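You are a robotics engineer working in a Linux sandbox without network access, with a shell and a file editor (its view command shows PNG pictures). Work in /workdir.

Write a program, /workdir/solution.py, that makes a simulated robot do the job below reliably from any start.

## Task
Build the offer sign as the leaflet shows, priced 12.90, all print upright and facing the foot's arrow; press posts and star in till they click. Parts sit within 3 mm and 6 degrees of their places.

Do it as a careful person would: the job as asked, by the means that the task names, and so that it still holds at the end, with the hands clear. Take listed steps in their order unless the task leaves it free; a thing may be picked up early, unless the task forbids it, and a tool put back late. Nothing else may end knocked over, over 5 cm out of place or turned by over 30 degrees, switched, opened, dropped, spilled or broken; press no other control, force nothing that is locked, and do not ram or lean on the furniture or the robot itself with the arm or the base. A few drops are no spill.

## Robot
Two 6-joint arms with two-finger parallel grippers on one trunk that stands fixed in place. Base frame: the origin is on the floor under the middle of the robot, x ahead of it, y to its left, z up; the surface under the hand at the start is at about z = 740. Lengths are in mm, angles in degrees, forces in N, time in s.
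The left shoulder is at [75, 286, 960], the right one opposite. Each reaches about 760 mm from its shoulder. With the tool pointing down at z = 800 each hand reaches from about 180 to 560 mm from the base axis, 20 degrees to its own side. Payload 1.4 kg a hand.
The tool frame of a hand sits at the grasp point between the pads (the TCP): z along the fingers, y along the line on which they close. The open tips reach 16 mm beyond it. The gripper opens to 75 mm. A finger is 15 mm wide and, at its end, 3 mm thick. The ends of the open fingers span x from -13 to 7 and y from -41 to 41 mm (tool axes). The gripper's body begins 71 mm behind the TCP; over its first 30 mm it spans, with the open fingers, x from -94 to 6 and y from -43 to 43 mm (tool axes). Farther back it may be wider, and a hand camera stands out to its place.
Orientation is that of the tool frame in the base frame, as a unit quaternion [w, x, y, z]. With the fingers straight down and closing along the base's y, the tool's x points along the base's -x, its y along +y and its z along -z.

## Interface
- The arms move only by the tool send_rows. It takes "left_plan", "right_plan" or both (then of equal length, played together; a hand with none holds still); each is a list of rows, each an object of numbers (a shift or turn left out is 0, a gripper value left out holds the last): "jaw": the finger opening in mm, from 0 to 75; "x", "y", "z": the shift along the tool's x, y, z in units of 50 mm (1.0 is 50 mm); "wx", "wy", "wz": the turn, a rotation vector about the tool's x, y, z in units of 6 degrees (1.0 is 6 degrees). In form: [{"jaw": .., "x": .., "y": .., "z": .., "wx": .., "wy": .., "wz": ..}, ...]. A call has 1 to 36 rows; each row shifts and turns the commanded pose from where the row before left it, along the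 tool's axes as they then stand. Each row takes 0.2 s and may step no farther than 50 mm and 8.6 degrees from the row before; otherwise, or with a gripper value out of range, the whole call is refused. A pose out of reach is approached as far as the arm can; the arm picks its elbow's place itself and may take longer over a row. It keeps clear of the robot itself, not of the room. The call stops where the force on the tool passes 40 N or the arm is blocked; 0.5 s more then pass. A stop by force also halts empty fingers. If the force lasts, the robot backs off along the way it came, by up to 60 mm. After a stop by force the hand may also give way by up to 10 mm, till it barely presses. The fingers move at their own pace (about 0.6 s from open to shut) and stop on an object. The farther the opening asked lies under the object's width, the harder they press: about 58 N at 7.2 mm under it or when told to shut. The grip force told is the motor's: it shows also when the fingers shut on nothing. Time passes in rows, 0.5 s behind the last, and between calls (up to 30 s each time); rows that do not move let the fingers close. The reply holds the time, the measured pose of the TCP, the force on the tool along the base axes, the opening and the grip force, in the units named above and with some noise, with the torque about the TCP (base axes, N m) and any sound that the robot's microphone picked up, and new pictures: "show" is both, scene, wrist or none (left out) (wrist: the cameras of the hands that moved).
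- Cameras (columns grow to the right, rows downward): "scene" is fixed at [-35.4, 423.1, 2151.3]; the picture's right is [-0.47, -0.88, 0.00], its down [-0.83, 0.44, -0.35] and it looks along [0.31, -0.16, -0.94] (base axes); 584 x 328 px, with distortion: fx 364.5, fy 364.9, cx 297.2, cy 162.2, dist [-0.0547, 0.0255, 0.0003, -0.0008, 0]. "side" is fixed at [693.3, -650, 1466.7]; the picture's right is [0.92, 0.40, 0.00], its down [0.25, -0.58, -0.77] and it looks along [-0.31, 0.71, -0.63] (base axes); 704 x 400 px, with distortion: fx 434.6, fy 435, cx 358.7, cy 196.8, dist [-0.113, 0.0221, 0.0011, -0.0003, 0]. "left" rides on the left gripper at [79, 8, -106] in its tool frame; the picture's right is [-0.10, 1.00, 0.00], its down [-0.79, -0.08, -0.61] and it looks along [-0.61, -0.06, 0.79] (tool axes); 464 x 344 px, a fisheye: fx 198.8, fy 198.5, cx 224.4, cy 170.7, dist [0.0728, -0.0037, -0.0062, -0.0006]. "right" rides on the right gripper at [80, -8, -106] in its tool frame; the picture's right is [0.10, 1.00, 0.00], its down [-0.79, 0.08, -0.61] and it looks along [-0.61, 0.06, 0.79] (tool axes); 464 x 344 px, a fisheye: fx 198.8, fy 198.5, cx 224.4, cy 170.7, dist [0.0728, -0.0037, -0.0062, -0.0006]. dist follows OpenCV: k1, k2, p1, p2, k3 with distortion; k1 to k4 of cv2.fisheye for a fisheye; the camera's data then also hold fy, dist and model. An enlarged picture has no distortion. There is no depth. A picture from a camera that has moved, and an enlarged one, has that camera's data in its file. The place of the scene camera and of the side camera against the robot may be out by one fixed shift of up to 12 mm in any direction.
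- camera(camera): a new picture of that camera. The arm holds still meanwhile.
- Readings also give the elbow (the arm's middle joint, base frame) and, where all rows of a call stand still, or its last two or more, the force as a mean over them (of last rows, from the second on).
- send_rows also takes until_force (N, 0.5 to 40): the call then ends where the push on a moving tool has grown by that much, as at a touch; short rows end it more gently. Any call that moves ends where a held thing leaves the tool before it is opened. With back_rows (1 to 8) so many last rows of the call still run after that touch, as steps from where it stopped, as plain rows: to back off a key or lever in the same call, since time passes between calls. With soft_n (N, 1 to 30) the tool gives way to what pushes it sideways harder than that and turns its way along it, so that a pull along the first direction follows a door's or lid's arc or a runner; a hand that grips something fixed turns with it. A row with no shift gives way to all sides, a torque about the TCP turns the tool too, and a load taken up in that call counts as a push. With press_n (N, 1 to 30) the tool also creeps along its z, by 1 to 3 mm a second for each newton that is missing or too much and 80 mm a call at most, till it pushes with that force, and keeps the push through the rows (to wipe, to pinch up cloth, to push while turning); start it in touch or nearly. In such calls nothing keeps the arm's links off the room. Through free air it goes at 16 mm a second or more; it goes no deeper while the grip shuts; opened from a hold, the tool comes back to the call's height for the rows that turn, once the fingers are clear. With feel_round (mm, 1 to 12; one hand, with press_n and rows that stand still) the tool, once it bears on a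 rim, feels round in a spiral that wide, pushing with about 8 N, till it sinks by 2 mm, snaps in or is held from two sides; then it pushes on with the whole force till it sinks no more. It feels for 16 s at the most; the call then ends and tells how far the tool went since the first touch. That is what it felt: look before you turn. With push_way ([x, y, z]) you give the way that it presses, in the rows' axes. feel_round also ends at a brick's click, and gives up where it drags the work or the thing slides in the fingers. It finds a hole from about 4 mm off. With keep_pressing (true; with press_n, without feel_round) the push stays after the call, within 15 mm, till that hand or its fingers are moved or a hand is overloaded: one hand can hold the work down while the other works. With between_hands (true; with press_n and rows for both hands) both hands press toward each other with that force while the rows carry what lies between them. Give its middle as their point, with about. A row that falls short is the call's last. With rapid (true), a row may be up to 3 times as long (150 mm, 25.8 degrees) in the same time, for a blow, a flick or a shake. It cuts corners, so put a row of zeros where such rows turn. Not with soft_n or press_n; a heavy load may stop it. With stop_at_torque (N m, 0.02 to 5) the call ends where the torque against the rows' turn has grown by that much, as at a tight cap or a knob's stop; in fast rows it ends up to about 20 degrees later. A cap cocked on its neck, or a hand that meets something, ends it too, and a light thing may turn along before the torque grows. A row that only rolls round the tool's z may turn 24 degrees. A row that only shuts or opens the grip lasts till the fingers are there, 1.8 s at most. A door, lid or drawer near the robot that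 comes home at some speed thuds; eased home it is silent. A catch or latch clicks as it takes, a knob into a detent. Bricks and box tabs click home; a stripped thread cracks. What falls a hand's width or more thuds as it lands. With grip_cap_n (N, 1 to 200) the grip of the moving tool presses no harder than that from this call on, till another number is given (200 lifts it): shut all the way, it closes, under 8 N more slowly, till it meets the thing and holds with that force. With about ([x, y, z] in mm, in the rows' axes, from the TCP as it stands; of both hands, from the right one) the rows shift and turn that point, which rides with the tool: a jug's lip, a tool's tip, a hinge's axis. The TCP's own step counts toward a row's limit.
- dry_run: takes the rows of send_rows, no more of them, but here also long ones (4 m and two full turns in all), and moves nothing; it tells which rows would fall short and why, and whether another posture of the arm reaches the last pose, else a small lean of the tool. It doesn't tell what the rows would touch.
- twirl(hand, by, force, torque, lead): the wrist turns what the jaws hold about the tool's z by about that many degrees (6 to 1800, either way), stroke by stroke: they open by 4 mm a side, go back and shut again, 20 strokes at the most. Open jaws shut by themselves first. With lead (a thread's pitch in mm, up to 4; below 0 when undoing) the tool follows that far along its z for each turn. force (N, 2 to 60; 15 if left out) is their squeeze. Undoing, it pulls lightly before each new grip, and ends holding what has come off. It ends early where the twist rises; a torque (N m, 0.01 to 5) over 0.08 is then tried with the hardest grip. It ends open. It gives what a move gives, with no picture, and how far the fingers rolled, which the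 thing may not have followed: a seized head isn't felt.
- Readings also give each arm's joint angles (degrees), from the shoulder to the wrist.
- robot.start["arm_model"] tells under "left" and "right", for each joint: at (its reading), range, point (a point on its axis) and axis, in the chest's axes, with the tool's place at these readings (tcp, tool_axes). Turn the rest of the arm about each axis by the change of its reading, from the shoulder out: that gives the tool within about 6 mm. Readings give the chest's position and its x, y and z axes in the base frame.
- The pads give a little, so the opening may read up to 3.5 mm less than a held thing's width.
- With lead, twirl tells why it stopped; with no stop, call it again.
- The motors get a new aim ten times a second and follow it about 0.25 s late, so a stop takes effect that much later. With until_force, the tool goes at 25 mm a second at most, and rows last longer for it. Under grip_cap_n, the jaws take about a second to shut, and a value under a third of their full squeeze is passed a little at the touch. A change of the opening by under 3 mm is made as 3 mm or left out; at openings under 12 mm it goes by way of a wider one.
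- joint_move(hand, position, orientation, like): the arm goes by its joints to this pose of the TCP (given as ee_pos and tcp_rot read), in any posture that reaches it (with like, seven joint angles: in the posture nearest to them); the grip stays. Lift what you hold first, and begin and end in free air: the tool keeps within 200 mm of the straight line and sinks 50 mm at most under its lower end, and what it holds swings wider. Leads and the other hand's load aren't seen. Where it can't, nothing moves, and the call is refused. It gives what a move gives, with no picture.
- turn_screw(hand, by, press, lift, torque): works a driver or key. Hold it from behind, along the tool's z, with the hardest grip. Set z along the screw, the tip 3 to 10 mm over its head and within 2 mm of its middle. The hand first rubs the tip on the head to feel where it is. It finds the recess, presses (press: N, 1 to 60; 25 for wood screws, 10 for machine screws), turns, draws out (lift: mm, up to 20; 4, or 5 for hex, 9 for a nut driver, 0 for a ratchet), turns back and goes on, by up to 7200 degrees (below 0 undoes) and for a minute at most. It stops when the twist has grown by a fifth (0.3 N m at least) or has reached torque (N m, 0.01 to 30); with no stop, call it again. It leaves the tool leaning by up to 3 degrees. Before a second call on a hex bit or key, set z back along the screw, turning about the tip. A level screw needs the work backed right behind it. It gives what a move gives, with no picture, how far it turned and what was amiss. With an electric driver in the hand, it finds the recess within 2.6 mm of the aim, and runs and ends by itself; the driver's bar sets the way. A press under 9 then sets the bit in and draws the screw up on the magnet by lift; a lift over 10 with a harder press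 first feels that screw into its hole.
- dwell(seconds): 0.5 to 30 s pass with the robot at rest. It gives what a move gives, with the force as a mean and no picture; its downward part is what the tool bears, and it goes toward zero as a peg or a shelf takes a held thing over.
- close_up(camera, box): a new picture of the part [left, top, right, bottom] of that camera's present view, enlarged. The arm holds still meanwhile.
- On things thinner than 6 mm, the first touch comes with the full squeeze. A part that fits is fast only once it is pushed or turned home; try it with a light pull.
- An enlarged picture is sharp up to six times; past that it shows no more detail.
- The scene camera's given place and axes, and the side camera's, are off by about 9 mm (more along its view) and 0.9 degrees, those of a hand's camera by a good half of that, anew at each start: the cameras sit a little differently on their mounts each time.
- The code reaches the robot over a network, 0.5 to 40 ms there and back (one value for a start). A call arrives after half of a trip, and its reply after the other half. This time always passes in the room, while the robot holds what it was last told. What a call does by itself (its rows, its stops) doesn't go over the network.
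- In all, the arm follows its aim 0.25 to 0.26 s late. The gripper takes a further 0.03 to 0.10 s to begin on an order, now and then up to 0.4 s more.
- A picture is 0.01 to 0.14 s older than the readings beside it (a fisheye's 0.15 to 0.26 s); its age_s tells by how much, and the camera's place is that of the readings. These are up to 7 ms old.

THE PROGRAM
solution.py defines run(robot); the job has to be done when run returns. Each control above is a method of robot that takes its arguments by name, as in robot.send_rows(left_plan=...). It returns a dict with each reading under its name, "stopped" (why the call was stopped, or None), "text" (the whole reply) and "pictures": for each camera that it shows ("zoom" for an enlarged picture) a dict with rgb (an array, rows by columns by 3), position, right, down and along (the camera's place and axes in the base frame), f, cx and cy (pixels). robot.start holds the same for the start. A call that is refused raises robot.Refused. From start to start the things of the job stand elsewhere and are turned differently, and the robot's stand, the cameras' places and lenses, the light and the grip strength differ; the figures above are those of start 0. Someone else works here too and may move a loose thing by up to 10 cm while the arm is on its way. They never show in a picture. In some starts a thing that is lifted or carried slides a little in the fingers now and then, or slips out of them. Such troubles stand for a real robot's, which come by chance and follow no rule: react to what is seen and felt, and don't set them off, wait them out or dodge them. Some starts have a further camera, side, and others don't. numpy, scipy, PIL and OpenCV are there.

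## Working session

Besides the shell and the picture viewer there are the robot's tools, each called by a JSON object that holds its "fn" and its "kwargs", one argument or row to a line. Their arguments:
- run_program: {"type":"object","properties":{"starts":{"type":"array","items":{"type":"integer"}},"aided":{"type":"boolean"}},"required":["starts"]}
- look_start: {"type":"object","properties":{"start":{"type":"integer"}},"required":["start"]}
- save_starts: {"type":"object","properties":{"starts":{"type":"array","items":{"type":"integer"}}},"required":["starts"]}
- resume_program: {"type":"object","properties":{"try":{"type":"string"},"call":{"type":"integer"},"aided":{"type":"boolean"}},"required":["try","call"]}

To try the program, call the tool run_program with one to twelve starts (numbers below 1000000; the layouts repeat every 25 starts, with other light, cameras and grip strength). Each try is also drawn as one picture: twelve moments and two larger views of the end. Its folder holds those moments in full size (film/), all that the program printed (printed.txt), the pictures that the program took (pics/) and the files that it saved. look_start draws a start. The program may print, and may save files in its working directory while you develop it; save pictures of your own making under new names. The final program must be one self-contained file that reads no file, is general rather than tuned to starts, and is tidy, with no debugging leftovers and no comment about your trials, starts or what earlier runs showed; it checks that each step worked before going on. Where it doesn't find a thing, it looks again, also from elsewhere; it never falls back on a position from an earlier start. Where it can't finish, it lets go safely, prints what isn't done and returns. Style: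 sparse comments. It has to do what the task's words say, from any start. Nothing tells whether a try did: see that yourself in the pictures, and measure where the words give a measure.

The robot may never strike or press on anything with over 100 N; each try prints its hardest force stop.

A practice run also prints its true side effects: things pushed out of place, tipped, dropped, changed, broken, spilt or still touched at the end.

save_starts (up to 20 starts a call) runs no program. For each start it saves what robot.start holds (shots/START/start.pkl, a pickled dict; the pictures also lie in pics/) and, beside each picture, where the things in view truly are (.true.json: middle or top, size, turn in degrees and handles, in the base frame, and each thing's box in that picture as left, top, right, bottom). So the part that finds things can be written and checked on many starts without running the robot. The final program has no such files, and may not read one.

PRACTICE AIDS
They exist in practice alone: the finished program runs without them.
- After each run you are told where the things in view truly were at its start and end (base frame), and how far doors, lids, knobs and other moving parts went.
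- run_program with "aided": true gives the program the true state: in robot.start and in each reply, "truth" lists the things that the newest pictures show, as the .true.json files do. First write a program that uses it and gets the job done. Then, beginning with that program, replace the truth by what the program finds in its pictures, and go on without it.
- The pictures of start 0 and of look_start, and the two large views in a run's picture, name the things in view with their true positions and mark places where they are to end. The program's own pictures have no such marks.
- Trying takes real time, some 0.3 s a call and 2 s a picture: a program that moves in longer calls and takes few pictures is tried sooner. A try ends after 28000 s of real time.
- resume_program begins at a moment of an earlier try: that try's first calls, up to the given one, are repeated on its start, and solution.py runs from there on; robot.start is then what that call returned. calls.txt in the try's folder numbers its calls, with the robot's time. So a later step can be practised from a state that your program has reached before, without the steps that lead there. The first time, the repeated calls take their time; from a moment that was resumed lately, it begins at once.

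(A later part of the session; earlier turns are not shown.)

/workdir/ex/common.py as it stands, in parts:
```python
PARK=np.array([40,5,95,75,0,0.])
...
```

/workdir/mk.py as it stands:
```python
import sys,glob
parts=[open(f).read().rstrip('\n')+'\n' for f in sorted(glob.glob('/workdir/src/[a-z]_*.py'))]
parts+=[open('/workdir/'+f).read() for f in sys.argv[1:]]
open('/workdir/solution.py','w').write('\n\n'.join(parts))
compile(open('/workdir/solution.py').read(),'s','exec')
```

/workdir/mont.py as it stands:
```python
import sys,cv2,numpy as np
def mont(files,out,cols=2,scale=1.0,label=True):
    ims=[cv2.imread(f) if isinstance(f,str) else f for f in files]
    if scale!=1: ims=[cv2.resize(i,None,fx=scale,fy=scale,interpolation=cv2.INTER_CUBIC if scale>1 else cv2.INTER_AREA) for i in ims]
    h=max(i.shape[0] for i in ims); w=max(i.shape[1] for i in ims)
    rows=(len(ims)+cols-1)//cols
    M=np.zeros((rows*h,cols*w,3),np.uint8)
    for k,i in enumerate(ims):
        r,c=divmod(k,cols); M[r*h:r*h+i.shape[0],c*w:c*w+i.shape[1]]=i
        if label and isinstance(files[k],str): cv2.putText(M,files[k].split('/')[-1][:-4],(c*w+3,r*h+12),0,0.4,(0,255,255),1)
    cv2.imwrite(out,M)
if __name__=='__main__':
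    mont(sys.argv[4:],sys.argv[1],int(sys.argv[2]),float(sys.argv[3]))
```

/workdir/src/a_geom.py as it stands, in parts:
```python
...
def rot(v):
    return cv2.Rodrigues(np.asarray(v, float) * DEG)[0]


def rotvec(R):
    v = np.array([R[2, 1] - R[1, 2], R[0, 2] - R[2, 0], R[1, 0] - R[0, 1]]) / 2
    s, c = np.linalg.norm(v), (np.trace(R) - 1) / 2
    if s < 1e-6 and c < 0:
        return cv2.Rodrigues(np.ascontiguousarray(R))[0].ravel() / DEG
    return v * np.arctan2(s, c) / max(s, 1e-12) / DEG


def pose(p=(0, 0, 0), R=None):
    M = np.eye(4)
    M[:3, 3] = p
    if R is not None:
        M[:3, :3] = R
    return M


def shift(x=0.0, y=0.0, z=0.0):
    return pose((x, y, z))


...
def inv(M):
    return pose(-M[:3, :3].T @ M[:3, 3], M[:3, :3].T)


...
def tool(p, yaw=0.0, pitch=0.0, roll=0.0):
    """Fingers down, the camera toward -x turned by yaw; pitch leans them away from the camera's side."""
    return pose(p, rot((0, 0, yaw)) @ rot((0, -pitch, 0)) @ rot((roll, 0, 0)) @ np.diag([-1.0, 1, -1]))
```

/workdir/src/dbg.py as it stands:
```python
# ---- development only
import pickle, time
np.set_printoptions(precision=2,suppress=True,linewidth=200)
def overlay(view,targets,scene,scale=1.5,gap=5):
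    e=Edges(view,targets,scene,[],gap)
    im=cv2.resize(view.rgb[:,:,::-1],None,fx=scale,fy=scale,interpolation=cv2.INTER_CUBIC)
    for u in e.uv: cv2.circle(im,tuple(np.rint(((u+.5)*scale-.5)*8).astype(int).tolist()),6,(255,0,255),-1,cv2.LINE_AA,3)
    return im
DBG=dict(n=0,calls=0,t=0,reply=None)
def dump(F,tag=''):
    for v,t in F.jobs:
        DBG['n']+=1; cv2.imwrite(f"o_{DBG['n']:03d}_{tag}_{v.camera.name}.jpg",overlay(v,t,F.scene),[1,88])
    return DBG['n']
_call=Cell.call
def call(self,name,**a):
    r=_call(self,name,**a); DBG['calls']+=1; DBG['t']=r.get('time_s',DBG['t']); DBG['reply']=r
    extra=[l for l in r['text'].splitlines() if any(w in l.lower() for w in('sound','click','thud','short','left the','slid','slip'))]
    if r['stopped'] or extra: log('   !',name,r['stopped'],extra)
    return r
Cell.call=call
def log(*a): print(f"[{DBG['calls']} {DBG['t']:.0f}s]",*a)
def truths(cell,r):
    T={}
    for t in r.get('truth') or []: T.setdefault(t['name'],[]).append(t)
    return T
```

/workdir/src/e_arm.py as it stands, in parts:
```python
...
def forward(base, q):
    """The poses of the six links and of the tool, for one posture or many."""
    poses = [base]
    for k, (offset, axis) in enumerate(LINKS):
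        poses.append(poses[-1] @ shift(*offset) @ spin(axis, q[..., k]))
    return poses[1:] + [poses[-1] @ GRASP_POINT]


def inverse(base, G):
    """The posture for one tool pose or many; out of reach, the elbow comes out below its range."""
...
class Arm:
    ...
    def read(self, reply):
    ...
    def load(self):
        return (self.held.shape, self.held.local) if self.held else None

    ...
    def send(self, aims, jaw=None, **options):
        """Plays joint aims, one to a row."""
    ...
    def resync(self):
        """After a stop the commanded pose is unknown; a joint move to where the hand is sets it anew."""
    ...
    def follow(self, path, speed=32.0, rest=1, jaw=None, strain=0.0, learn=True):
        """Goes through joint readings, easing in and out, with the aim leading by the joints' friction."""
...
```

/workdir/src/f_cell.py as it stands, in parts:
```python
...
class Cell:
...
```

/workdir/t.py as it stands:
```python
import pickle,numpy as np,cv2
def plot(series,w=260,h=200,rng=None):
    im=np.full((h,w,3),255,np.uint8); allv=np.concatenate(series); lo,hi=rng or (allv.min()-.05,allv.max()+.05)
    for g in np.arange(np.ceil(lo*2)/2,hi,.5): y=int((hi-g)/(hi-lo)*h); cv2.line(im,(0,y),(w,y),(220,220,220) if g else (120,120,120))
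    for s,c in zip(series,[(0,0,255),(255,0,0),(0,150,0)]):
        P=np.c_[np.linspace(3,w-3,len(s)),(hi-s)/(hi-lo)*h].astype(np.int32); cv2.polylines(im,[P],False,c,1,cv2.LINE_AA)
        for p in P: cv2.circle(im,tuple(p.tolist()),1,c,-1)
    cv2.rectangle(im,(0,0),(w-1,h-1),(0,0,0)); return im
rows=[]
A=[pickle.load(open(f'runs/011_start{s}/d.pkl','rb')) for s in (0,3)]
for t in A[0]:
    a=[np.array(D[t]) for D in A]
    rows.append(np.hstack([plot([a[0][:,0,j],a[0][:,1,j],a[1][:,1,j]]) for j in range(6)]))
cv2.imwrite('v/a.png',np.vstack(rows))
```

{"fn": "run_program", "kwargs": {
  "starts": [0],
  "aided": true
}}

```text
start 0: the program ran to its end; ended at 75 s after 97 calls; force stops 0; side effects: none; picture: runs/012_start0/film.png
truly, at the start (base frame, mm): sign foot middle [600.0, -85.0, 757.0], turned -161.0 degrees; name slat middle [457.0, 279.0, 769.0], turned -62.0 degrees; header slat middle [506.0, 306.0, 769.0], turned -62.0 degrees; price cassette middle [270.0, 434.0, 778.0], turned -92.0 degrees; figure nine tile middle [259.0, -129.0, 780.0], turned -76.0 degrees; figure one tile middle [293.0, -265.0, 780.0], turned -76.0 degrees; figure zero tile middle [321.0, -113.0, 780.0], turned -76.0 degrees; figure two tile middle [338.0, -181.0, 780.0], turned -76.0 degrees; top rail middle [384.0, 67.0, 749.0], turned -12.0 degrees; sign post middle [521.0, -327.0, 846.0], turned -121.0 degrees; sign post middle [563.0, -258.0, 846.0], turned -121.0 degrees; sale star middle [409.0, 253.0, 788.0], turned -62.0 degrees; figure five tile middle [276.0, -197.0, 780.0], turned -76.0 degrees; figure seven tile middle [355.0, -249.0, 780.0], turned -76.0 degrees; tile block middle [307.0, -189.0, 751.0], turned -76.0 degrees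; post block middle [542.0, -292.0, 757.0], turned -121.0 degrees
truly, at the end (base frame, mm): sign foot middle [600.0, -85.0, 757.0], turned -161.0 degrees; name slat middle [457.0, 279.0, 769.0], turned -62.0 degrees; header slat middle [506.0, 306.0, 769.0], turned -62.0 degrees; price cassette middle [270.0, 434.0, 778.0], turned -92.0 degrees; figure nine tile middle [259.0, -129.0, 780.0], turned -76.0 degrees; figure one tile middle [293.0, -265.0, 780.0], turned -76.0 degrees; figure zero tile middle [321.0, -113.0, 780.0], turned -76.0 degrees; figure two tile middle [338.0, -181.0, 780.0], turned -76.0 degrees; top rail middle [384.0, 67.0, 749.0], turned -12.0 degrees; sign post middle [521.0, -327.0, 846.0], turned -121.0 degrees; sign post middle [563.0, -258.0, 846.0], turned -121.0 degrees; sale star middle [409.0, 253.0, 788.0], turned -62.0 degrees; tile block middle [307.0, -189.0, 751.0], turned -76.0 degrees; figure five tile middle [276.0, -197.0, 780.0], turned -76.0 degrees; figure seven tile middle [355.0, -249.0, 780.0], turned -76.0 degrees; slat block middle [457.0, 279.0, 750.0], turned -62.0 degrees
```

```bash
cd /workdir; cat > t2.py <<'EOF'
import pickle,numpy as np
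np.set_printoptions(precision=3,suppress=True,linewidth=170)
D=pickle.load(open('runs/012_start0/d.pkl','rb'))
for r in D['still'][:8]: print(*r[1:])
for k in range(1,6): print(np.std([r[k] for r in D['still'][2:]],axis=0))
for p in D['pic']: print(p['position'],p['right'],p['along'])
for r in D['ramp'][::2]: print(round(r[0][0],1),r[2])
EOF
python3 t2.py
```

```text
[-0.158 -0.207  0.498 -0.501 -0.22  -0.098] [43.8, 39.4, 0.0, 69.0, 62.4, 85.4, -25.8] [380.5, -0.4, 899.3] [0.073, -0.571, 0.816, 0.052] [194.9, -169.9, 1164.1]
[-0.168 -0.222  0.547 -0.534 -0.222 -0.107] [43.8, 39.4, 0.0, 69.0, 62.4, 85.4, -25.8] [380.5, -0.5, 899.2] [0.073, -0.571, 0.816, 0.052] [194.9, -169.9, 1164.1]
[-0.168 -0.222  0.547 -0.534 -0.222 -0.107] [43.8, 39.4, 0.0, 69.0, 62.4, 85.4, -25.8] [380.5, -0.5, 899.2] [0.073, -0.571, 0.816, 0.052] [194.9, -169.9, 1164.1]
[-0.168 -0.222  0.547 -0.534 -0.222 -0.107] [43.8, 39.4, 0.0, 69.0, 62.4, 85.4, -25.8] [380.5, -0.5, 899.2] [0.073, -0.571, 0.816, 0.052] [194.9, -169.9, 1164.1]
[-0.168 -0.222  0.547 -0.534 -0.222 -0.107] [43.8, 39.4, 0.0, 69.0, 62.4, 85.4, -25.8] [380.5, -0.5, 899.2] [0.073, -0.571, 0.816, 0.052] [194.9, -169.9, 1164.1]
[-0.168 -0.222  0.547 -0.534 -0.222 -0.107] [43.8, 39.4, 0.0, 69.0, 62.4, 85.4, -25.8] [380.5, -0.5, 899.2] [0.073, -0.571, 0.816, 0.052] [194.9, -169.9, 1164.1]
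[-0.168 -0.222  0.547 -0.534 -0.222 -0.107] [43.8, 39.4, 0.0, 69.0, 62.4, 85.4, -25.8] [380.5, -0.5, 899.2] [0.073, -0.571, 0.816, 0.052] [194.9, -169.9, 1164.1]
[-0.159 -0.242  0.579 -0.547 -0.22  -0.098] [43.8, 39.4, 0.0, 69.0, 62.4, 85.4, -25.8] [380.4, -0.5, 899.2] [0.073, -0.571, 0.816, 0.052] [194.9, -169.9, 1164.1]
[0.007 0.009 0.015 0.007 0.001 0.007]
[0. 0. 0. 0. 0. 0. 0.]
[0.045 0.045 0.023]
[0. 0. 0. 0.]
[0. 0. 0.]
[354.4 -94.3 989.7] [-0.968  0.251 -0.015] [ 0.197  0.716 -0.669]
[354.4 -94.3 989.7] [-0.968  0.251 -0.015] [ 0.197  0.716 -0.669]
[354.4 -94.3 989.7] [-0.968  0.251 -0.015] [ 0.197  0.716 -0.669]
0.0 [43.8, 39.4, 0.0, 69.0, 62.4, 85.4, -25.8]
0.2 [43.9, 39.4, 0.0, 69.0, 62.6, 85.5, -25.7]
0.4 [44.0, 39.5, 0.0, 69.0, 63.0, 85.5, -25.7]
0.6 [44.2, 39.8, 0.0, 69.0, 63.4, 85.6, -25.7]
0.8 [44.4, 39.8, 0.0, 69.6, 63.7, 86.0, -25.3]
1.0 [44.6, 39.9, 0.0, 69.8, 63.9, 86.0, -25.2]
1.2 [44.8, 39.9, 0.0, 70.0, 63.8, 86.4, -24.8]
1.4 [44.9, 40.2, 0.0, 70.0, 64.2, 86.5, -24.8]
1.4 [45.0, 40.4, 0.0, 70.0, 64.2, 86.5, -24.7]
1.2 [45.0, 40.4, 0.0, 69.8, 64.1, 86.6, -24.8]
1.0 [44.8, 40.4, 0.0, 69.8, 64.0, 86.5, -24.8]
0.8 [44.7, 40.4, 0.0, 69.8, 63.9, 86.4, -24.8]
0.6 [44.7, 40.4, 0.0, 69.6, 63.8, 86.4, -24.8]
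0.4 [44.6, 40.4, 0.0, 69.1, 63.7, 86.4, -24.9]
0.2 [44.5, 40.4, 0.0, 69.0, 63.4, 86.3, -25.1]
0.0 [44.3, 40.3, 0.0, 68.9, 62.8, 86.1, -25.1]
-0.2 [44.1, 40.3, 0.0, 68.0, 63.0, 85.9, -25.5]
-0.4 [43.9, 40.2, 0.0, 68.1, 62.6, 86.0, -25.6]
-0.6 [43.7, 39.9, 0.0, 68.1, 62.5, 85.3, -25.9]
-0.8 [43.5, 39.9, 0.0, 67.6, 62.5, 85.1, -26.3]
-1.0 [43.3, 39.2, 0.0, 67.8, 61.7, 85.0, -26.3]
-1.2 [43.1, 39.2, 0.0, 67.7, 61.5, 84.8, -26.3]
-1.4 [42.9, 39.1, 0.0, 67.6, 61.5, 84.6, -26.7]
-1.4 [42.8, 39.1, 0.0, 67.0, 61.6, 84.6, -26.8]
-1.2 [42.8, 39.0, 0.0, 67.5, 61.4, 84.6, -26.8]
-1.0 [42.9, 39.0, 0.0, 67.5, 61.9, 84.6, -26.8]
-0.8 [43.0, 39.0, 0.0, 67.5, 62.0, 84.6, -26.8]
-0.6 [43.1, 39.0, 0.0, 67.7, 62.3, 84.6, -26.8]
-0.4 [43.5, 39.0, 0.0, 68.0, 62.4, 85.1, -26.3]
-0.2 [43.5, 39.0, 0.0, 68.4, 62.4, 85.0, -26.3]
0.0 [43.6, 39.1, 0.0, 68.5, 62.6, 85.2, -26.1]
0.2 [43.8, 39.1, 0.0, 68.5, 63.1, 85.2, -25.9]
0.4 [44.0, 39.2, 0.0, 68.8, 63.2, 85.3, -25.9]
0.6 [44.3, 39.4, 0.0, 69.1, 63.3, 85.9, -25.3]
0.8 [44.5, 39.6, 0.0, 69.2, 63.5, 86.0, -25.3]
```

```bash
cd /workdir; cat > ex/e2.py <<'EOF'
def run(robot):
    c=Cell(robot); arm=c.right; D={}
    arm.resync(); c.left.resync(); c.left.follow([PARK],jaw=75)
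    q0=inverse(arm.base,tool((380,0,900),70,10)); arm.follow([q0],rest=2)
    def rec(tag,aims):
        arm.send(list(aims)); r=DBG['reply']; D.setdefault(tag,[]).append((np.array(aims[-1])-q0,arm.q-q0,r['right_joint angles'],r['right_ee_pos'],r['right_tcp_rot'],r['right_elbow']))
    for j in (0,1,2,3):
      for a in np.r_[np.arange(0,1.5,.1),np.arange(1.5,-1.5,-.1),np.arange(-1.5,0.05,.1)]: rec('ramp%d'%j,[q0+a*np.eye(6)[j]])
    pickle.dump(D,open('d.pkl','wb'))
EOF
python3 mk.py src/dbg.py ex/common.py ex/e2.py
```

```text
(no output)
```

{"fn": "run_program", "kwargs": {
  "starts": [0],
  "aided": true
}}

```text
start 0: the program ran to its end; ended at 186 s after 248 calls; force stops 0; side effects: none; picture: runs/013_start0/film.png
truly, at the start (base frame, mm): sign foot middle [600.0, -85.0, 757.0], turned -161.0 degrees; name slat middle [457.0, 279.0, 769.0], turned -62.0 degrees; header slat middle [506.0, 306.0, 769.0], turned -62.0 degrees; price cassette middle [270.0, 434.0, 778.0], turned -92.0 degrees; figure nine tile middle [259.0, -129.0, 780.0], turned -76.0 degrees; figure one tile middle [293.0, -265.0, 780.0], turned -76.0 degrees; figure zero tile middle [321.0, -113.0, 780.0], turned -76.0 degrees; figure two tile middle [338.0, -181.0, 780.0], turned -76.0 degrees; top rail middle [384.0, 67.0, 749.0], turned -12.0 degrees; sign post middle [521.0, -327.0, 846.0], turned -121.0 degrees; sign post middle [563.0, -258.0, 846.0], turned -121.0 degrees; sale star middle [409.0, 253.0, 788.0], turned -62.0 degrees; figure five tile middle [276.0, -197.0, 780.0], turned -76.0 degrees; figure seven tile middle [355.0, -249.0, 780.0], turned -76.0 degrees; tile block middle [307.0, -189.0, 751.0], turned -76.0 degrees; post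 block middle [542.0, -292.0, 757.0], turned -121.0 degrees
truly, at the end (base frame, mm): sign foot middle [600.0, -85.0, 757.0], turned -161.0 degrees; name slat middle [457.0, 279.0, 769.0], turned -62.0 degrees; header slat middle [506.0, 306.0, 769.0], turned -62.0 degrees; price cassette middle [270.0, 434.0, 778.0], turned -92.0 degrees; figure nine tile middle [259.0, -129.0, 780.0], turned -76.0 degrees; figure one tile middle [293.0, -265.0, 780.0], turned -76.0 degrees; figure zero tile middle [321.0, -113.0, 780.0], turned -76.0 degrees; figure two tile middle [338.0, -181.0, 780.0], turned -76.0 degrees; top rail middle [384.0, 67.0, 749.0], turned -12.0 degrees; sign post middle [521.0, -327.0, 846.0], turned -121.0 degrees; sign post middle [563.0, -258.0, 846.0], turned -121.0 degrees; sale star middle [409.0, 253.0, 788.0], turned -62.0 degrees; tile block middle [307.0, -189.0, 751.0], turned -76.0 degrees; figure five tile middle [276.0, -197.0, 780.0], turned -76.0 degrees; figure seven tile middle [355.0, -249.0, 780.0], turned -76.0 degrees; slat block middle [457.0, 279.0, 750.0], turned -62.0 degrees
```

```bash
cd /workdir; python3 - <<'EOF'
exec(open('t.py').read().split('rows=[]')[0])
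open('plot.py','w').write(open('t.py').read().split('rows=[]')[0])
D=pickle.load(open('runs/013_start0/d.pkl','rb')); rows=[]
r0=np.delete(D['ramp0'][0][2],2)
for t in D:
    a=np.array([r[0] for r in D[t]]); q=np.array([np.delete(r[2],2) for r in D[t]])-r0
    rows.append(np.hstack([plot([a[:,j],q[:,j]],rng=(-2,2)) for j in range(6)]))
cv2.imwrite('v/a.png',np.vstack(rows))
EOF
```

```text
(no output)
```

View /workdir/v/a.png

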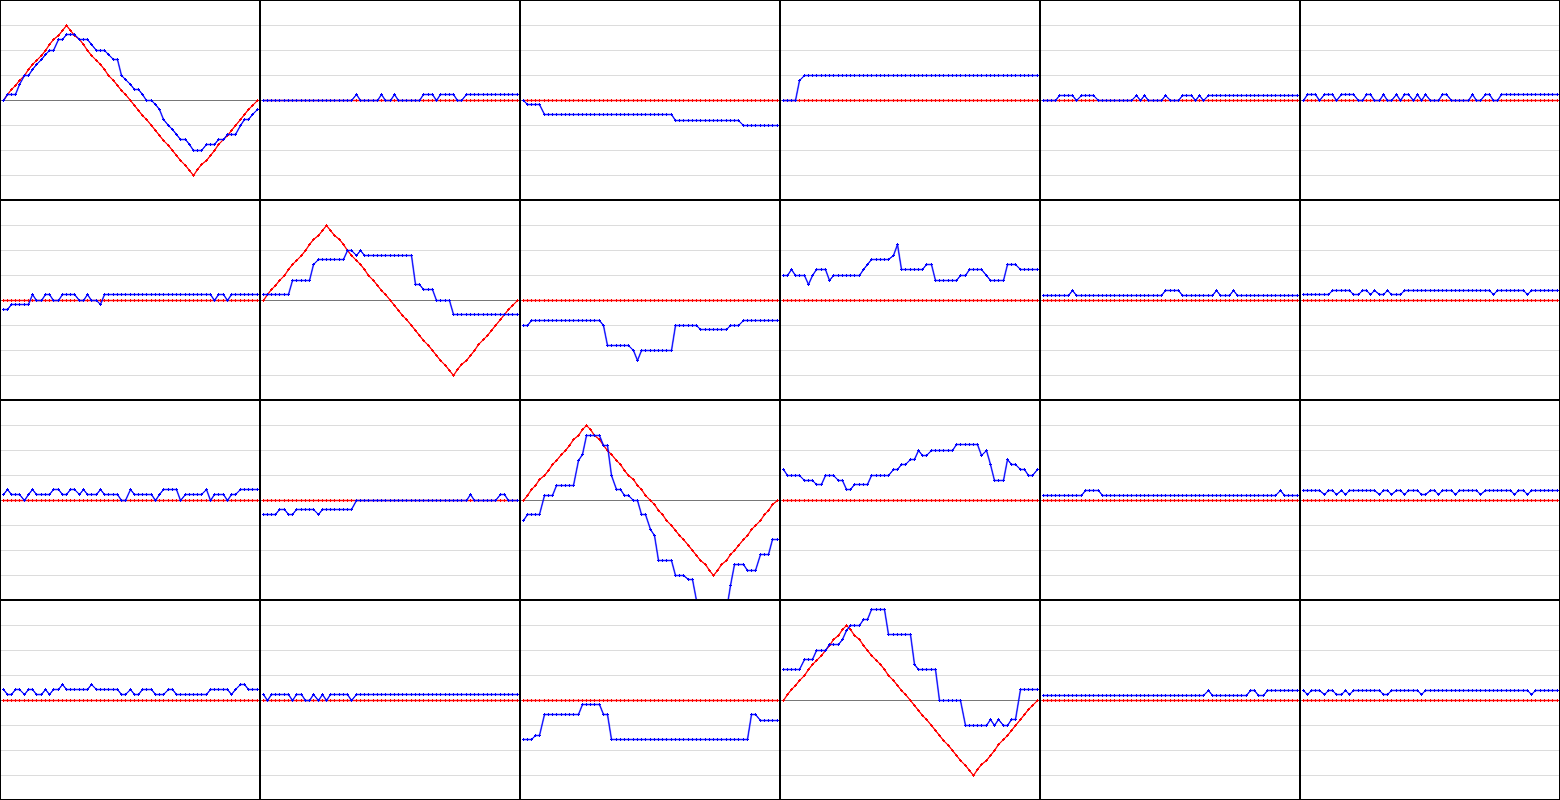

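```bash
cd /workdir; python3 - <<'EOF'
from dev import *
from plot import plot
D=pickle.load(open('runs/013_start0/d.pkl','rb')); rows=[]
st=pickle.load(open('shots/0/start.pkl','rb'))
base=pose(st['chest position'],np.array(st['chest axes'],float).T)@shift(*st['arm_model']['right']['point'][0][:2])
q0=inverse(base,tool((380,0,900),70,10)); G0=forward(base,q0)[-1]; h=rot((0,0,q0[0]))
for t in D:
    a=forward(base,q0+np.array([r[0] for r in D[t]]))[-1]; q=forward(base,q0+np.array([r[1] for r in D[t]]))[-1]
    f=lambda M:np.array([np.r_[(m[:3,3]-G0[:3,3])@h,rotvec(m[:3,:3]@G0[:3,:3].T)@h] for m in M])
    a,q=f(a),f(q)
    rows.append(np.hstack([plot([a[:,j]/2,q[:,j]/2],rng=(-6,6)) for j in range(3)]+[plot([a[:,j],q[:,j]],rng=(-2,2)) for j in (4,)]+[plot([np.array([r[0][j] for r in D[t]]),np.array([r[1][j] for r in D[t]])],rng=(-2,2)) for j in (2,3)]))
cv2.imwrite('v/a.png',np.vstack(rows))
EOF
```

```text
(no output)
```

View /workdir/v/a.png

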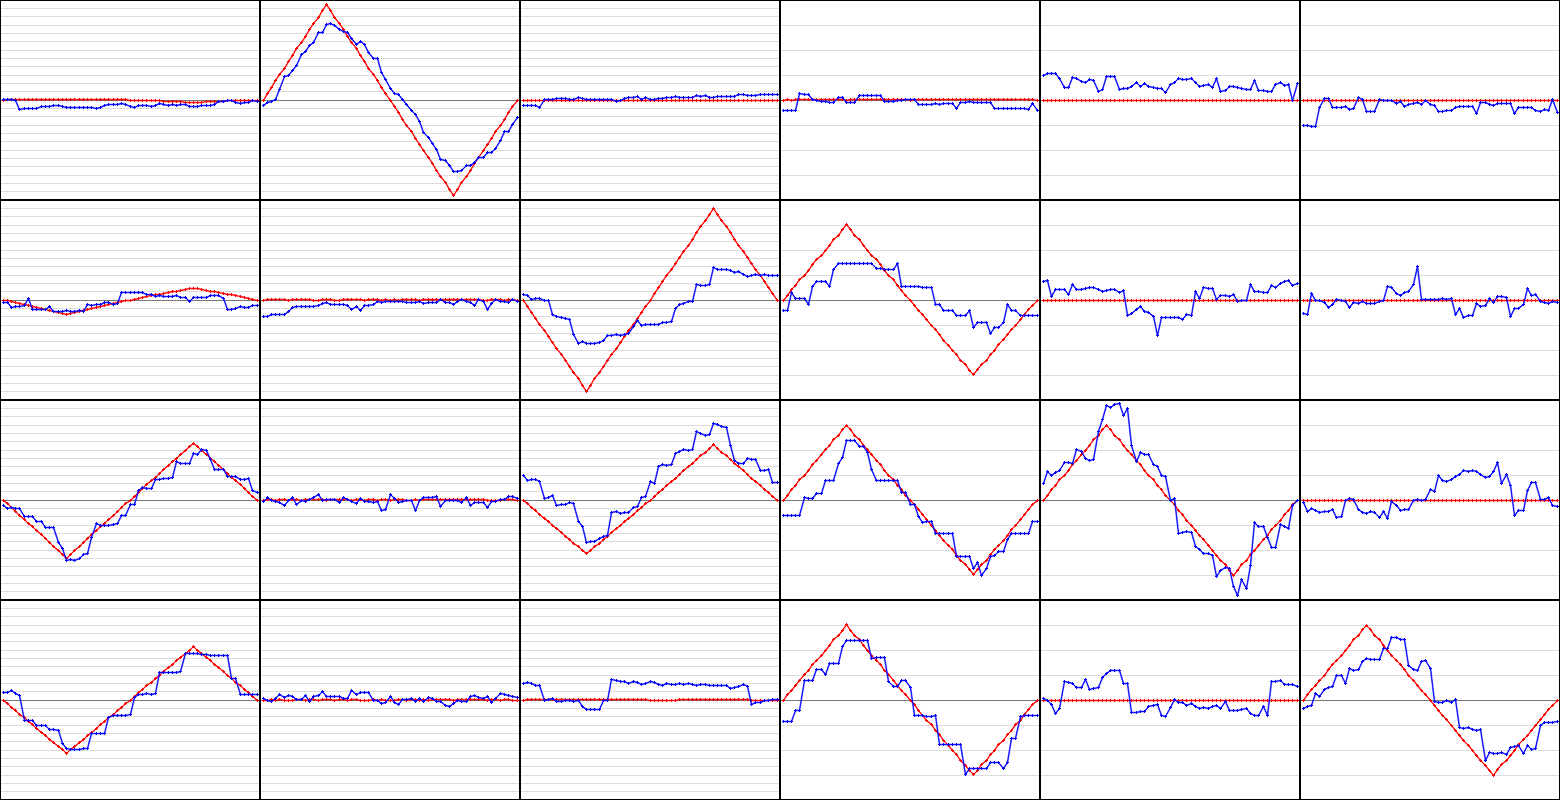

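```bash
cd /workdir; cat > ex/e2.py <<'EOF'
def run(robot):
    c=Cell(robot); arm=c.right; D={}
    arm.resync(); c.left.resync(); c.left.follow([PARK],jaw=75)
    q0=inverse(arm.base,tool((380,0,900),70,10)); arm.follow([q0],rest=2)
    def rec(tag,aims):
        arm.send(list(aims)); r=DBG['reply']; D.setdefault(tag,[]).append((np.array(aims[-1])-q0,arm.q-q0,r['right_joint angles'],r['right_ee_pos'],r['right_tcp_rot'],r['right_elbow']))
    E=np.eye(6)
    for tag,j,w in (('a',3,1),('b',3,3),('c',2,3),('d',1,3)):
      for a in np.r_[np.arange(0,1.5,.1),np.arange(1.5,-1.5,-.1),np.arange(-1.5,0.05,.1)]: rec(tag,[q0+a*E[j]+w*E[5],q0+a*E[j]])
    j=3
    for a in np.r_[np.arange(0,1.5,.1),np.arange(1.5,-1.5,-.1),np.arange(-1.5,0.05,.1)]:
        arm.bias=q0+a*E[j]-arm.q; arm.resync(); r=DBG['reply']; D.setdefault('jm',[]).append((a*E[j],arm.q-q0,r['right_joint angles']))
    pickle.dump(D,open('d.pkl','wb'))
EOF
python3 mk.py src/dbg.py ex/common.py ex/e2.py
```

```text
(no output)
```

{"fn": "run_program", "kwargs": {
  "starts": [0],
  "aided": true
}}

```text
start 0: the program ran to its end; ended at 282 s after 309 calls; force stops 0; side effects: none; picture: runs/014_start0/film.png
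truly, at the start (base frame, mm): sign foot middle [600.0, -85.0, 757.0], turned -161.0 degrees; name slat middle [457.0, 279.0, 769.0], turned -62.0 degrees; header slat middle [506.0, 306.0, 769.0], turned -62.0 degrees; price cassette middle [270.0, 434.0, 778.0], turned -92.0 degrees; figure nine tile middle [259.0, -129.0, 780.0], turned -76.0 degrees; figure one tile middle [293.0, -265.0, 780.0], turned -76.0 degrees; figure zero tile middle [321.0, -113.0, 780.0], turned -76.0 degrees; figure two tile middle [338.0, -181.0, 780.0], turned -76.0 degrees; top rail middle [384.0, 67.0, 749.0], turned -12.0 degrees; sign post middle [521.0, -327.0, 846.0], turned -121.0 degrees; sign post middle [563.0, -258.0, 846.0], turned -121.0 degrees; sale star middle [409.0, 253.0, 788.0], turned -62.0 degrees; figure five tile middle [276.0, -197.0, 780.0], turned -76.0 degrees; figure seven tile middle [355.0, -249.0, 780.0], turned -76.0 degrees; tile block middle [307.0, -189.0, 751.0], turned -76.0 degrees; post block middle [542.0, -292.0, 757.0], turned -121.0 degrees
truly, at the end (base frame, mm): sign foot middle [600.0, -85.0, 757.0], turned -161.0 degrees; name slat middle [457.0, 279.0, 769.0], turned -62.0 degrees; header slat middle [506.0, 306.0, 769.0], turned -62.0 degrees; price cassette middle [270.0, 434.0, 778.0], turned -92.0 degrees; figure nine tile middle [259.0, -129.0, 780.0], turned -76.0 degrees; figure one tile middle [293.0, -265.0, 780.0], turned -76.0 degrees; figure zero tile middle [321.0, -113.0, 780.0], turned -76.0 degrees; figure two tile middle [338.0, -181.0, 780.0], turned -76.0 degrees; top rail middle [384.0, 67.0, 749.0], turned -12.0 degrees; sign post middle [521.0, -327.0, 846.0], turned -121.0 degrees; sign post middle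 [563.0, -258.0, 846.0], turned -121.0 degrees; sale star middle [409.0, 253.0, 788.0], turned -62.0 degrees; tile block middle [307.0, -189.0, 751.0], turned -76.0 degrees; figure five tile middle [276.0, -197.0, 780.0], turned -76.0 degrees; figure seven tile middle [355.0, -249.0, 780.0], turned -76.0 degrees; slat block middle [457.0, 279.0, 750.0], turned -62.0 degrees
```

```bash
cd /workdir; cat > t3.py <<'EOF'
from plot import *
import sys
D=pickle.load(open(sys.argv[1]+'/d.pkl','rb')); rows=[]
r0=np.delete(list(D.values())[0][0][2],2)
for t in D:
    a=np.array([r[0] for r in D[t]]); q=np.array([np.delete(r[2],2) for r in D[t]])-r0
    rows.append(np.hstack([plot([a[:,j],q[:,j]],h=160,rng=(-2,2)) for j in range(6)]))
cv2.imwrite('v/a.png',np.vstack(rows))
EOF
python3 t3.py runs/014_start0
```

```text
(no output)
```

View /workdir/v/a.png

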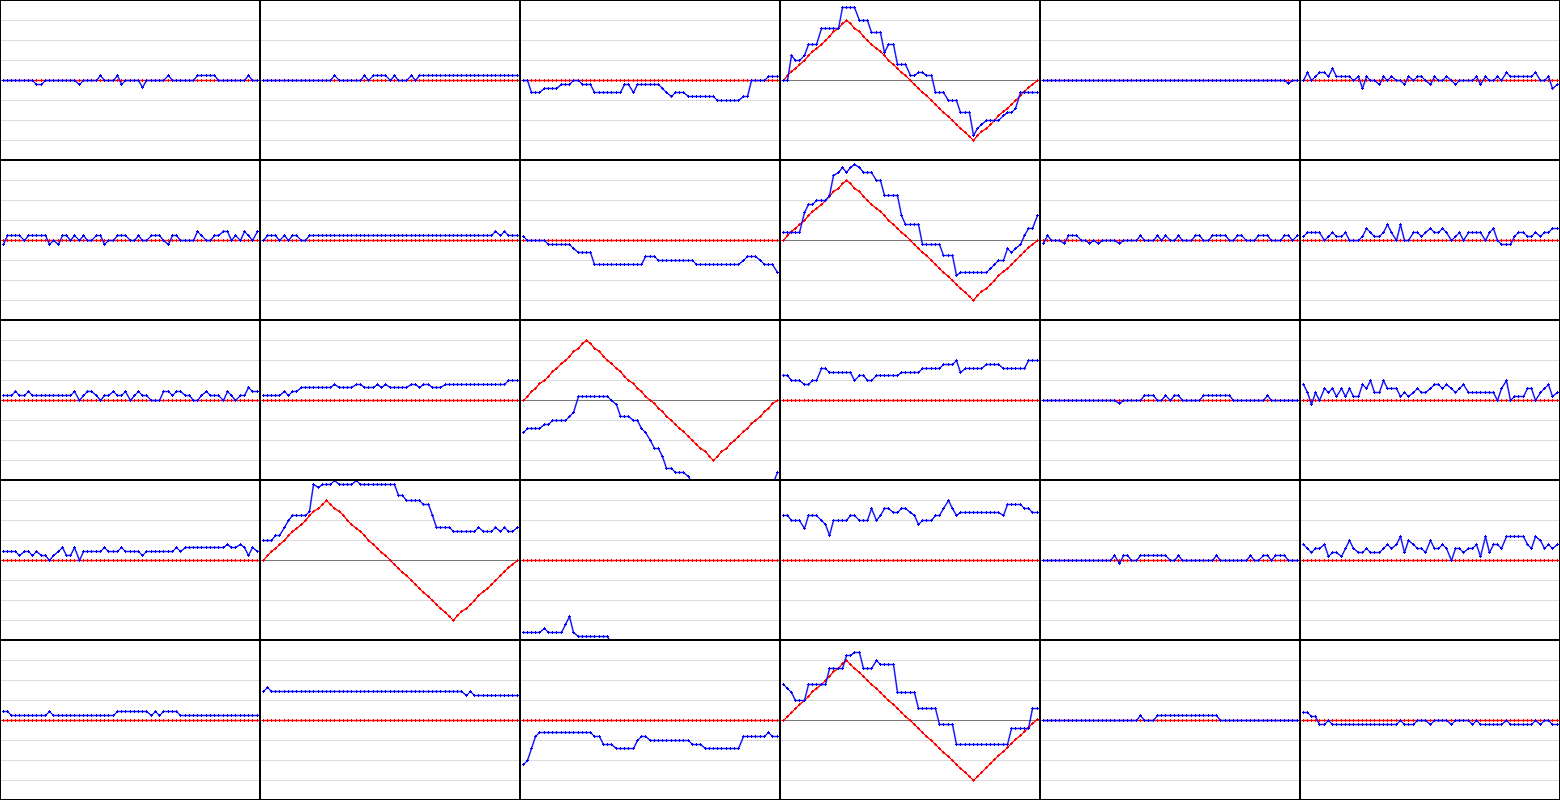

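```bash
cd /workdir; cat > t4.py <<'EOF'
from dev import *
from plot import plot
st=pickle.load(open('shots/0/start.pkl','rb'))
base=pose(st['chest position'],np.array(st['chest axes'],float).T)@shift(*st['arm_model']['right']['point'][0][:2])
q0=inverse(base,tool((380,0,900),70,10)); E=np.eye(6)
def rnd(M,n=3):
    return pose(M[:3,3].round(1),Rotation.from_quat(Rotation.from_matrix(M[:3,:3]).as_quat().round(n)).as_matrix())
rows=[]
for run,tags in (('013',['ramp0','ramp1','ramp2','ramp3']),('014','abcd')):
    D=pickle.load(open(f'runs/{run}_start0/d.pkl','rb'))
    A=np.array([r[0] for t in tags for r in D[t]]); Q=np.array([r[1] for t in tags for r in D[t]])
    aim=forward(base,q0)[-1]; cmd=rnd(aim); C=[]
    for a in A:
        g=forward(base,q0+a)[-1]; cmd=rnd(cmd@inv(aim)@g); aim=g; C.append(inverse(base,cmd)-q0)
    C=np.array(C)
    rows.append(np.hstack([plot([(C-A)[:,j],(Q-A)[:,j]],w=500,h=220,rng=(-3,3)) for j in (1,2,3)]))
cv2.imwrite('v/a.png',np.vstack(rows))
EOF
python3 t4.py; head -c 1500 runs/014_start0/calls.txt; echo; tail -n 3 runs/014_start0/calls.txt
```

```text
1 0.8 s joint_move
2 1.5 s joint_move
3 6.2 s send_rows
4 9.9 s send_rows
5 10.8 s send_rows
6 11.7 s send_rows
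7 12.6 s send_rows
8 13.6 s send_rows
9 14.5 s send_rows
10 15.4 s send_rows
11 16.3 s send_rows
12 17.2 s send_rows
13 18.1 s send_rows
14 19.1 s send_rows
15 20.0 s send_rows
16 20.9 s send_rows
17 21.8 s send_rows
18 22.7 s send_rows
19 23.6 s send_rows
20 24.6 s send_rows
21 25.5 s send_rows
22 26.4 s send_rows
23 27.3 s send_rows
24 28.2 s send_rows
25 29.1 s send_rows
26 30.0 s send_rows
27 31.0 s send_rows
28 31.9 s send_rows
29 32.8 s send_rows
30 33.7 s send_rows
31 34.6 s send_rows
32 35.5 s send_rows
33 36.5 s send_rows
34 37.4 s send_rows
35 38.3 s send_rows
36 39.2 s send_rows
37 40.1 s send_rows
38 41.0 s send_rows
39 42.0 s send_rows
40 42.9 s send_rows
41 43.8 s send_rows
42 44.7 s send_rows
43 45.6 s send_rows
44 46.6 s send_rows
45 47.5 s send_rows
46 48.5 s send_rows
47 49.4 s send_rows
48 50.3 s send_rows
49 51.2 s send_rows
50 52.1 s send_rows
51 53.0 s send_rows
52 54.0 s send_rows
53 54.9 s send_rows
54 55.8 s send_rows
55 56.7 s send_rows
56 57.6 s send_rows
57 58.5 s send_rows
58 59.5 s send_rows
59 60.4 s send_rows
60 61.3 s send_rows
61 62.2 s send_rows
62 63.1 s send_rows
63 64.2 s send_rows
64 65.1 s send_rows
65 66.1 s send_rows
66 67.0 s send_rows
67 67.9 s send_rows
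68 68.9 s send_rows
69 69.9 s send_rows
70 70.8 s send_rows
71 71.8 s send_rows
72 72.7 s send_rows
73 73.6 s send_rows
74 74.5 s send_rows
75 75.4 s send_rows
76 76.3 s s
307 280.4 s joint_move
308 281.1 s joint_move
309 281.8 s joint_move
```

View /workdir/v/a.png

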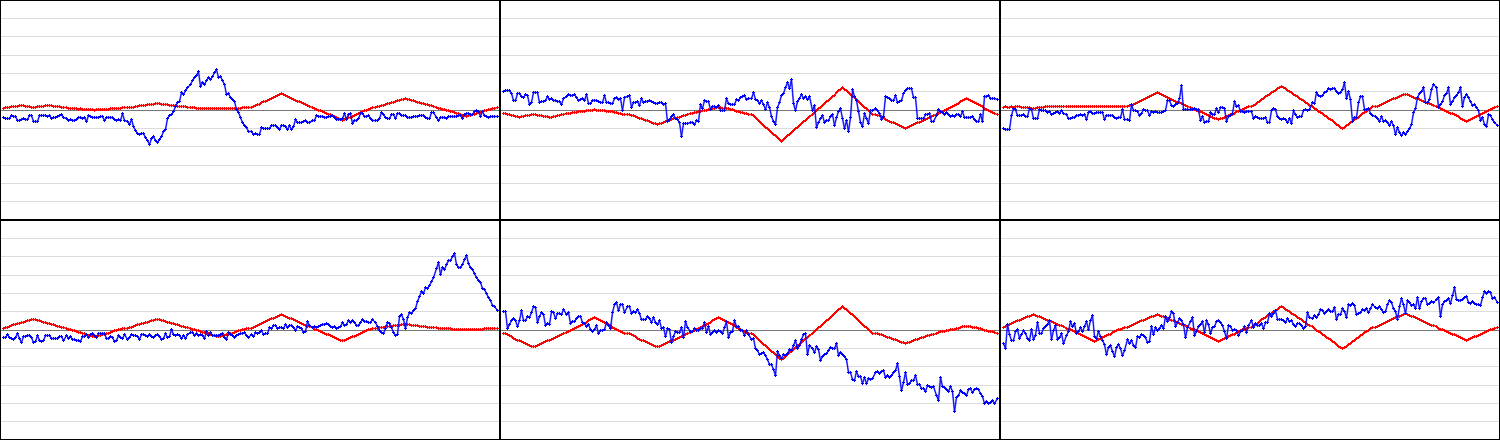

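```bash
cd /workdir
python3 - <<'EOF'
import cv2,pickle,numpy as np
ims=[cv2.imread('runs/010_start0/pics/007_scene.png')]+[cv2.imread(f'shots/{s}/pics/000_scene.png') for s in (1,3,5,7,8,10,11,12)]
ims=[cv2.resize(i,(530,298),interpolation=cv2.INTER_AREA) for i in ims]
cv2.imwrite('v/a.png',np.vstack([np.hstack(ims[k:k+3]) for k in (0,3,6)]))
for s in range(13):
    st=pickle.load(open(f'shots/{s}/start.pkl','rb')); p=st['pictures']['scene']; print(s,p['position'],p['along'],p['right'],round(p['f']),list(st['pictures']),st['chest position'])
EOF
```

```text
0 [ -35.4  423.1 2151.3] [ 0.3089 -0.1627 -0.9371] [-0.4659 -0.8849  0.    ] 364 ['scene', 'right', 'left', 'side'] [0.3, 0.1, 960.1]
1 [ 122.   297.6 2163.8] [ 0.3279 -0.1663 -0.9299] [-0.4524 -0.8918  0.    ] 415 ['scene', 'right', 'left', 'side'] [0.0, 0.2, 960.1]
2 [  62.4  480.1 2215.6] [ 0.316  -0.2069 -0.9259] [-0.5479 -0.8366  0.    ] 383 ['scene', 'right', 'left', 'side'] [0.1, -0.1, 959.9]
3 [ 550.4  474.4 1816.3] [-0.1044 -0.3446 -0.9329] [-0.957  0.29   0.   ] 253 ['scene', 'right', 'left', 'side'] [0.0, 0.0, 960.0]
4 [ 106.8  217.2 1899.5] [ 0.286  -0.1315 -0.9492] [-0.4177 -0.9086  0.    ] 270 ['scene', 'right', 'left', 'side'] [-0.0, 0.0, 959.9]
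5 [  12.6  253.2 1832.1] [ 0.3678 -0.1176 -0.9224] [-0.3046 -0.9525  0.    ] 258 ['scene', 'right', 'left', 'side'] [0.2, -0.0, 960.1]
6 [ 363.1  -18.7 1885.5] [ 0.086  -0.0493 -0.9951] [-0.4975 -0.8674  0.    ] 261 ['scene', 'right', 'left', 'side'] [-0.1, 0.1, 959.8]
7 [  88.8  228.7 1824.6] [ 0.3001 -0.131  -0.9449] [-0.4    -0.9165  0.    ] 316 ['scene', 'right', 'left', 'side'] [0.2, -0.1, 960.1]
8 [ 303.9  131.8 1846.7] [ 0.1856 -0.1051 -0.977 ] [-0.4929 -0.8701  0.    ] 345 ['scene', 'right', 'left', 'side'] [-0.0, 0.1, 960.1]
9 [ 254.   386.2 1799.1] [ 0.2668 -0.3351 -0.9036] [-0.7823 -0.623   0.    ] 292 ['scene', 'right', 'left', 'side'] [0.0, -0.0, 959.9]
10 [ 635.1   49.7 2230.5] [-0.1655  0.0261 -0.9859] [0.1559 0.9878 0.    ] 415 ['scene', 'right', 'left', 'side'] [-0.2, 0.0, 960.1]
11 [  28.   202.4 2222.4] [ 0.2572 -0.0602 -0.9645] [-0.228  -0.9737  0.    ] 403 ['scene', 'right', 'left', 'side'] [-0.2, 0.0, 960.2]
12 [ 505.9  179.9 1879.8] [-0.0522 -0.1252 -0.9908] [-0.923   0.3849  0.    ] 216 ['scene', 'right', 'left', 'side'] [-0.0, 0.0, 960.0]
```

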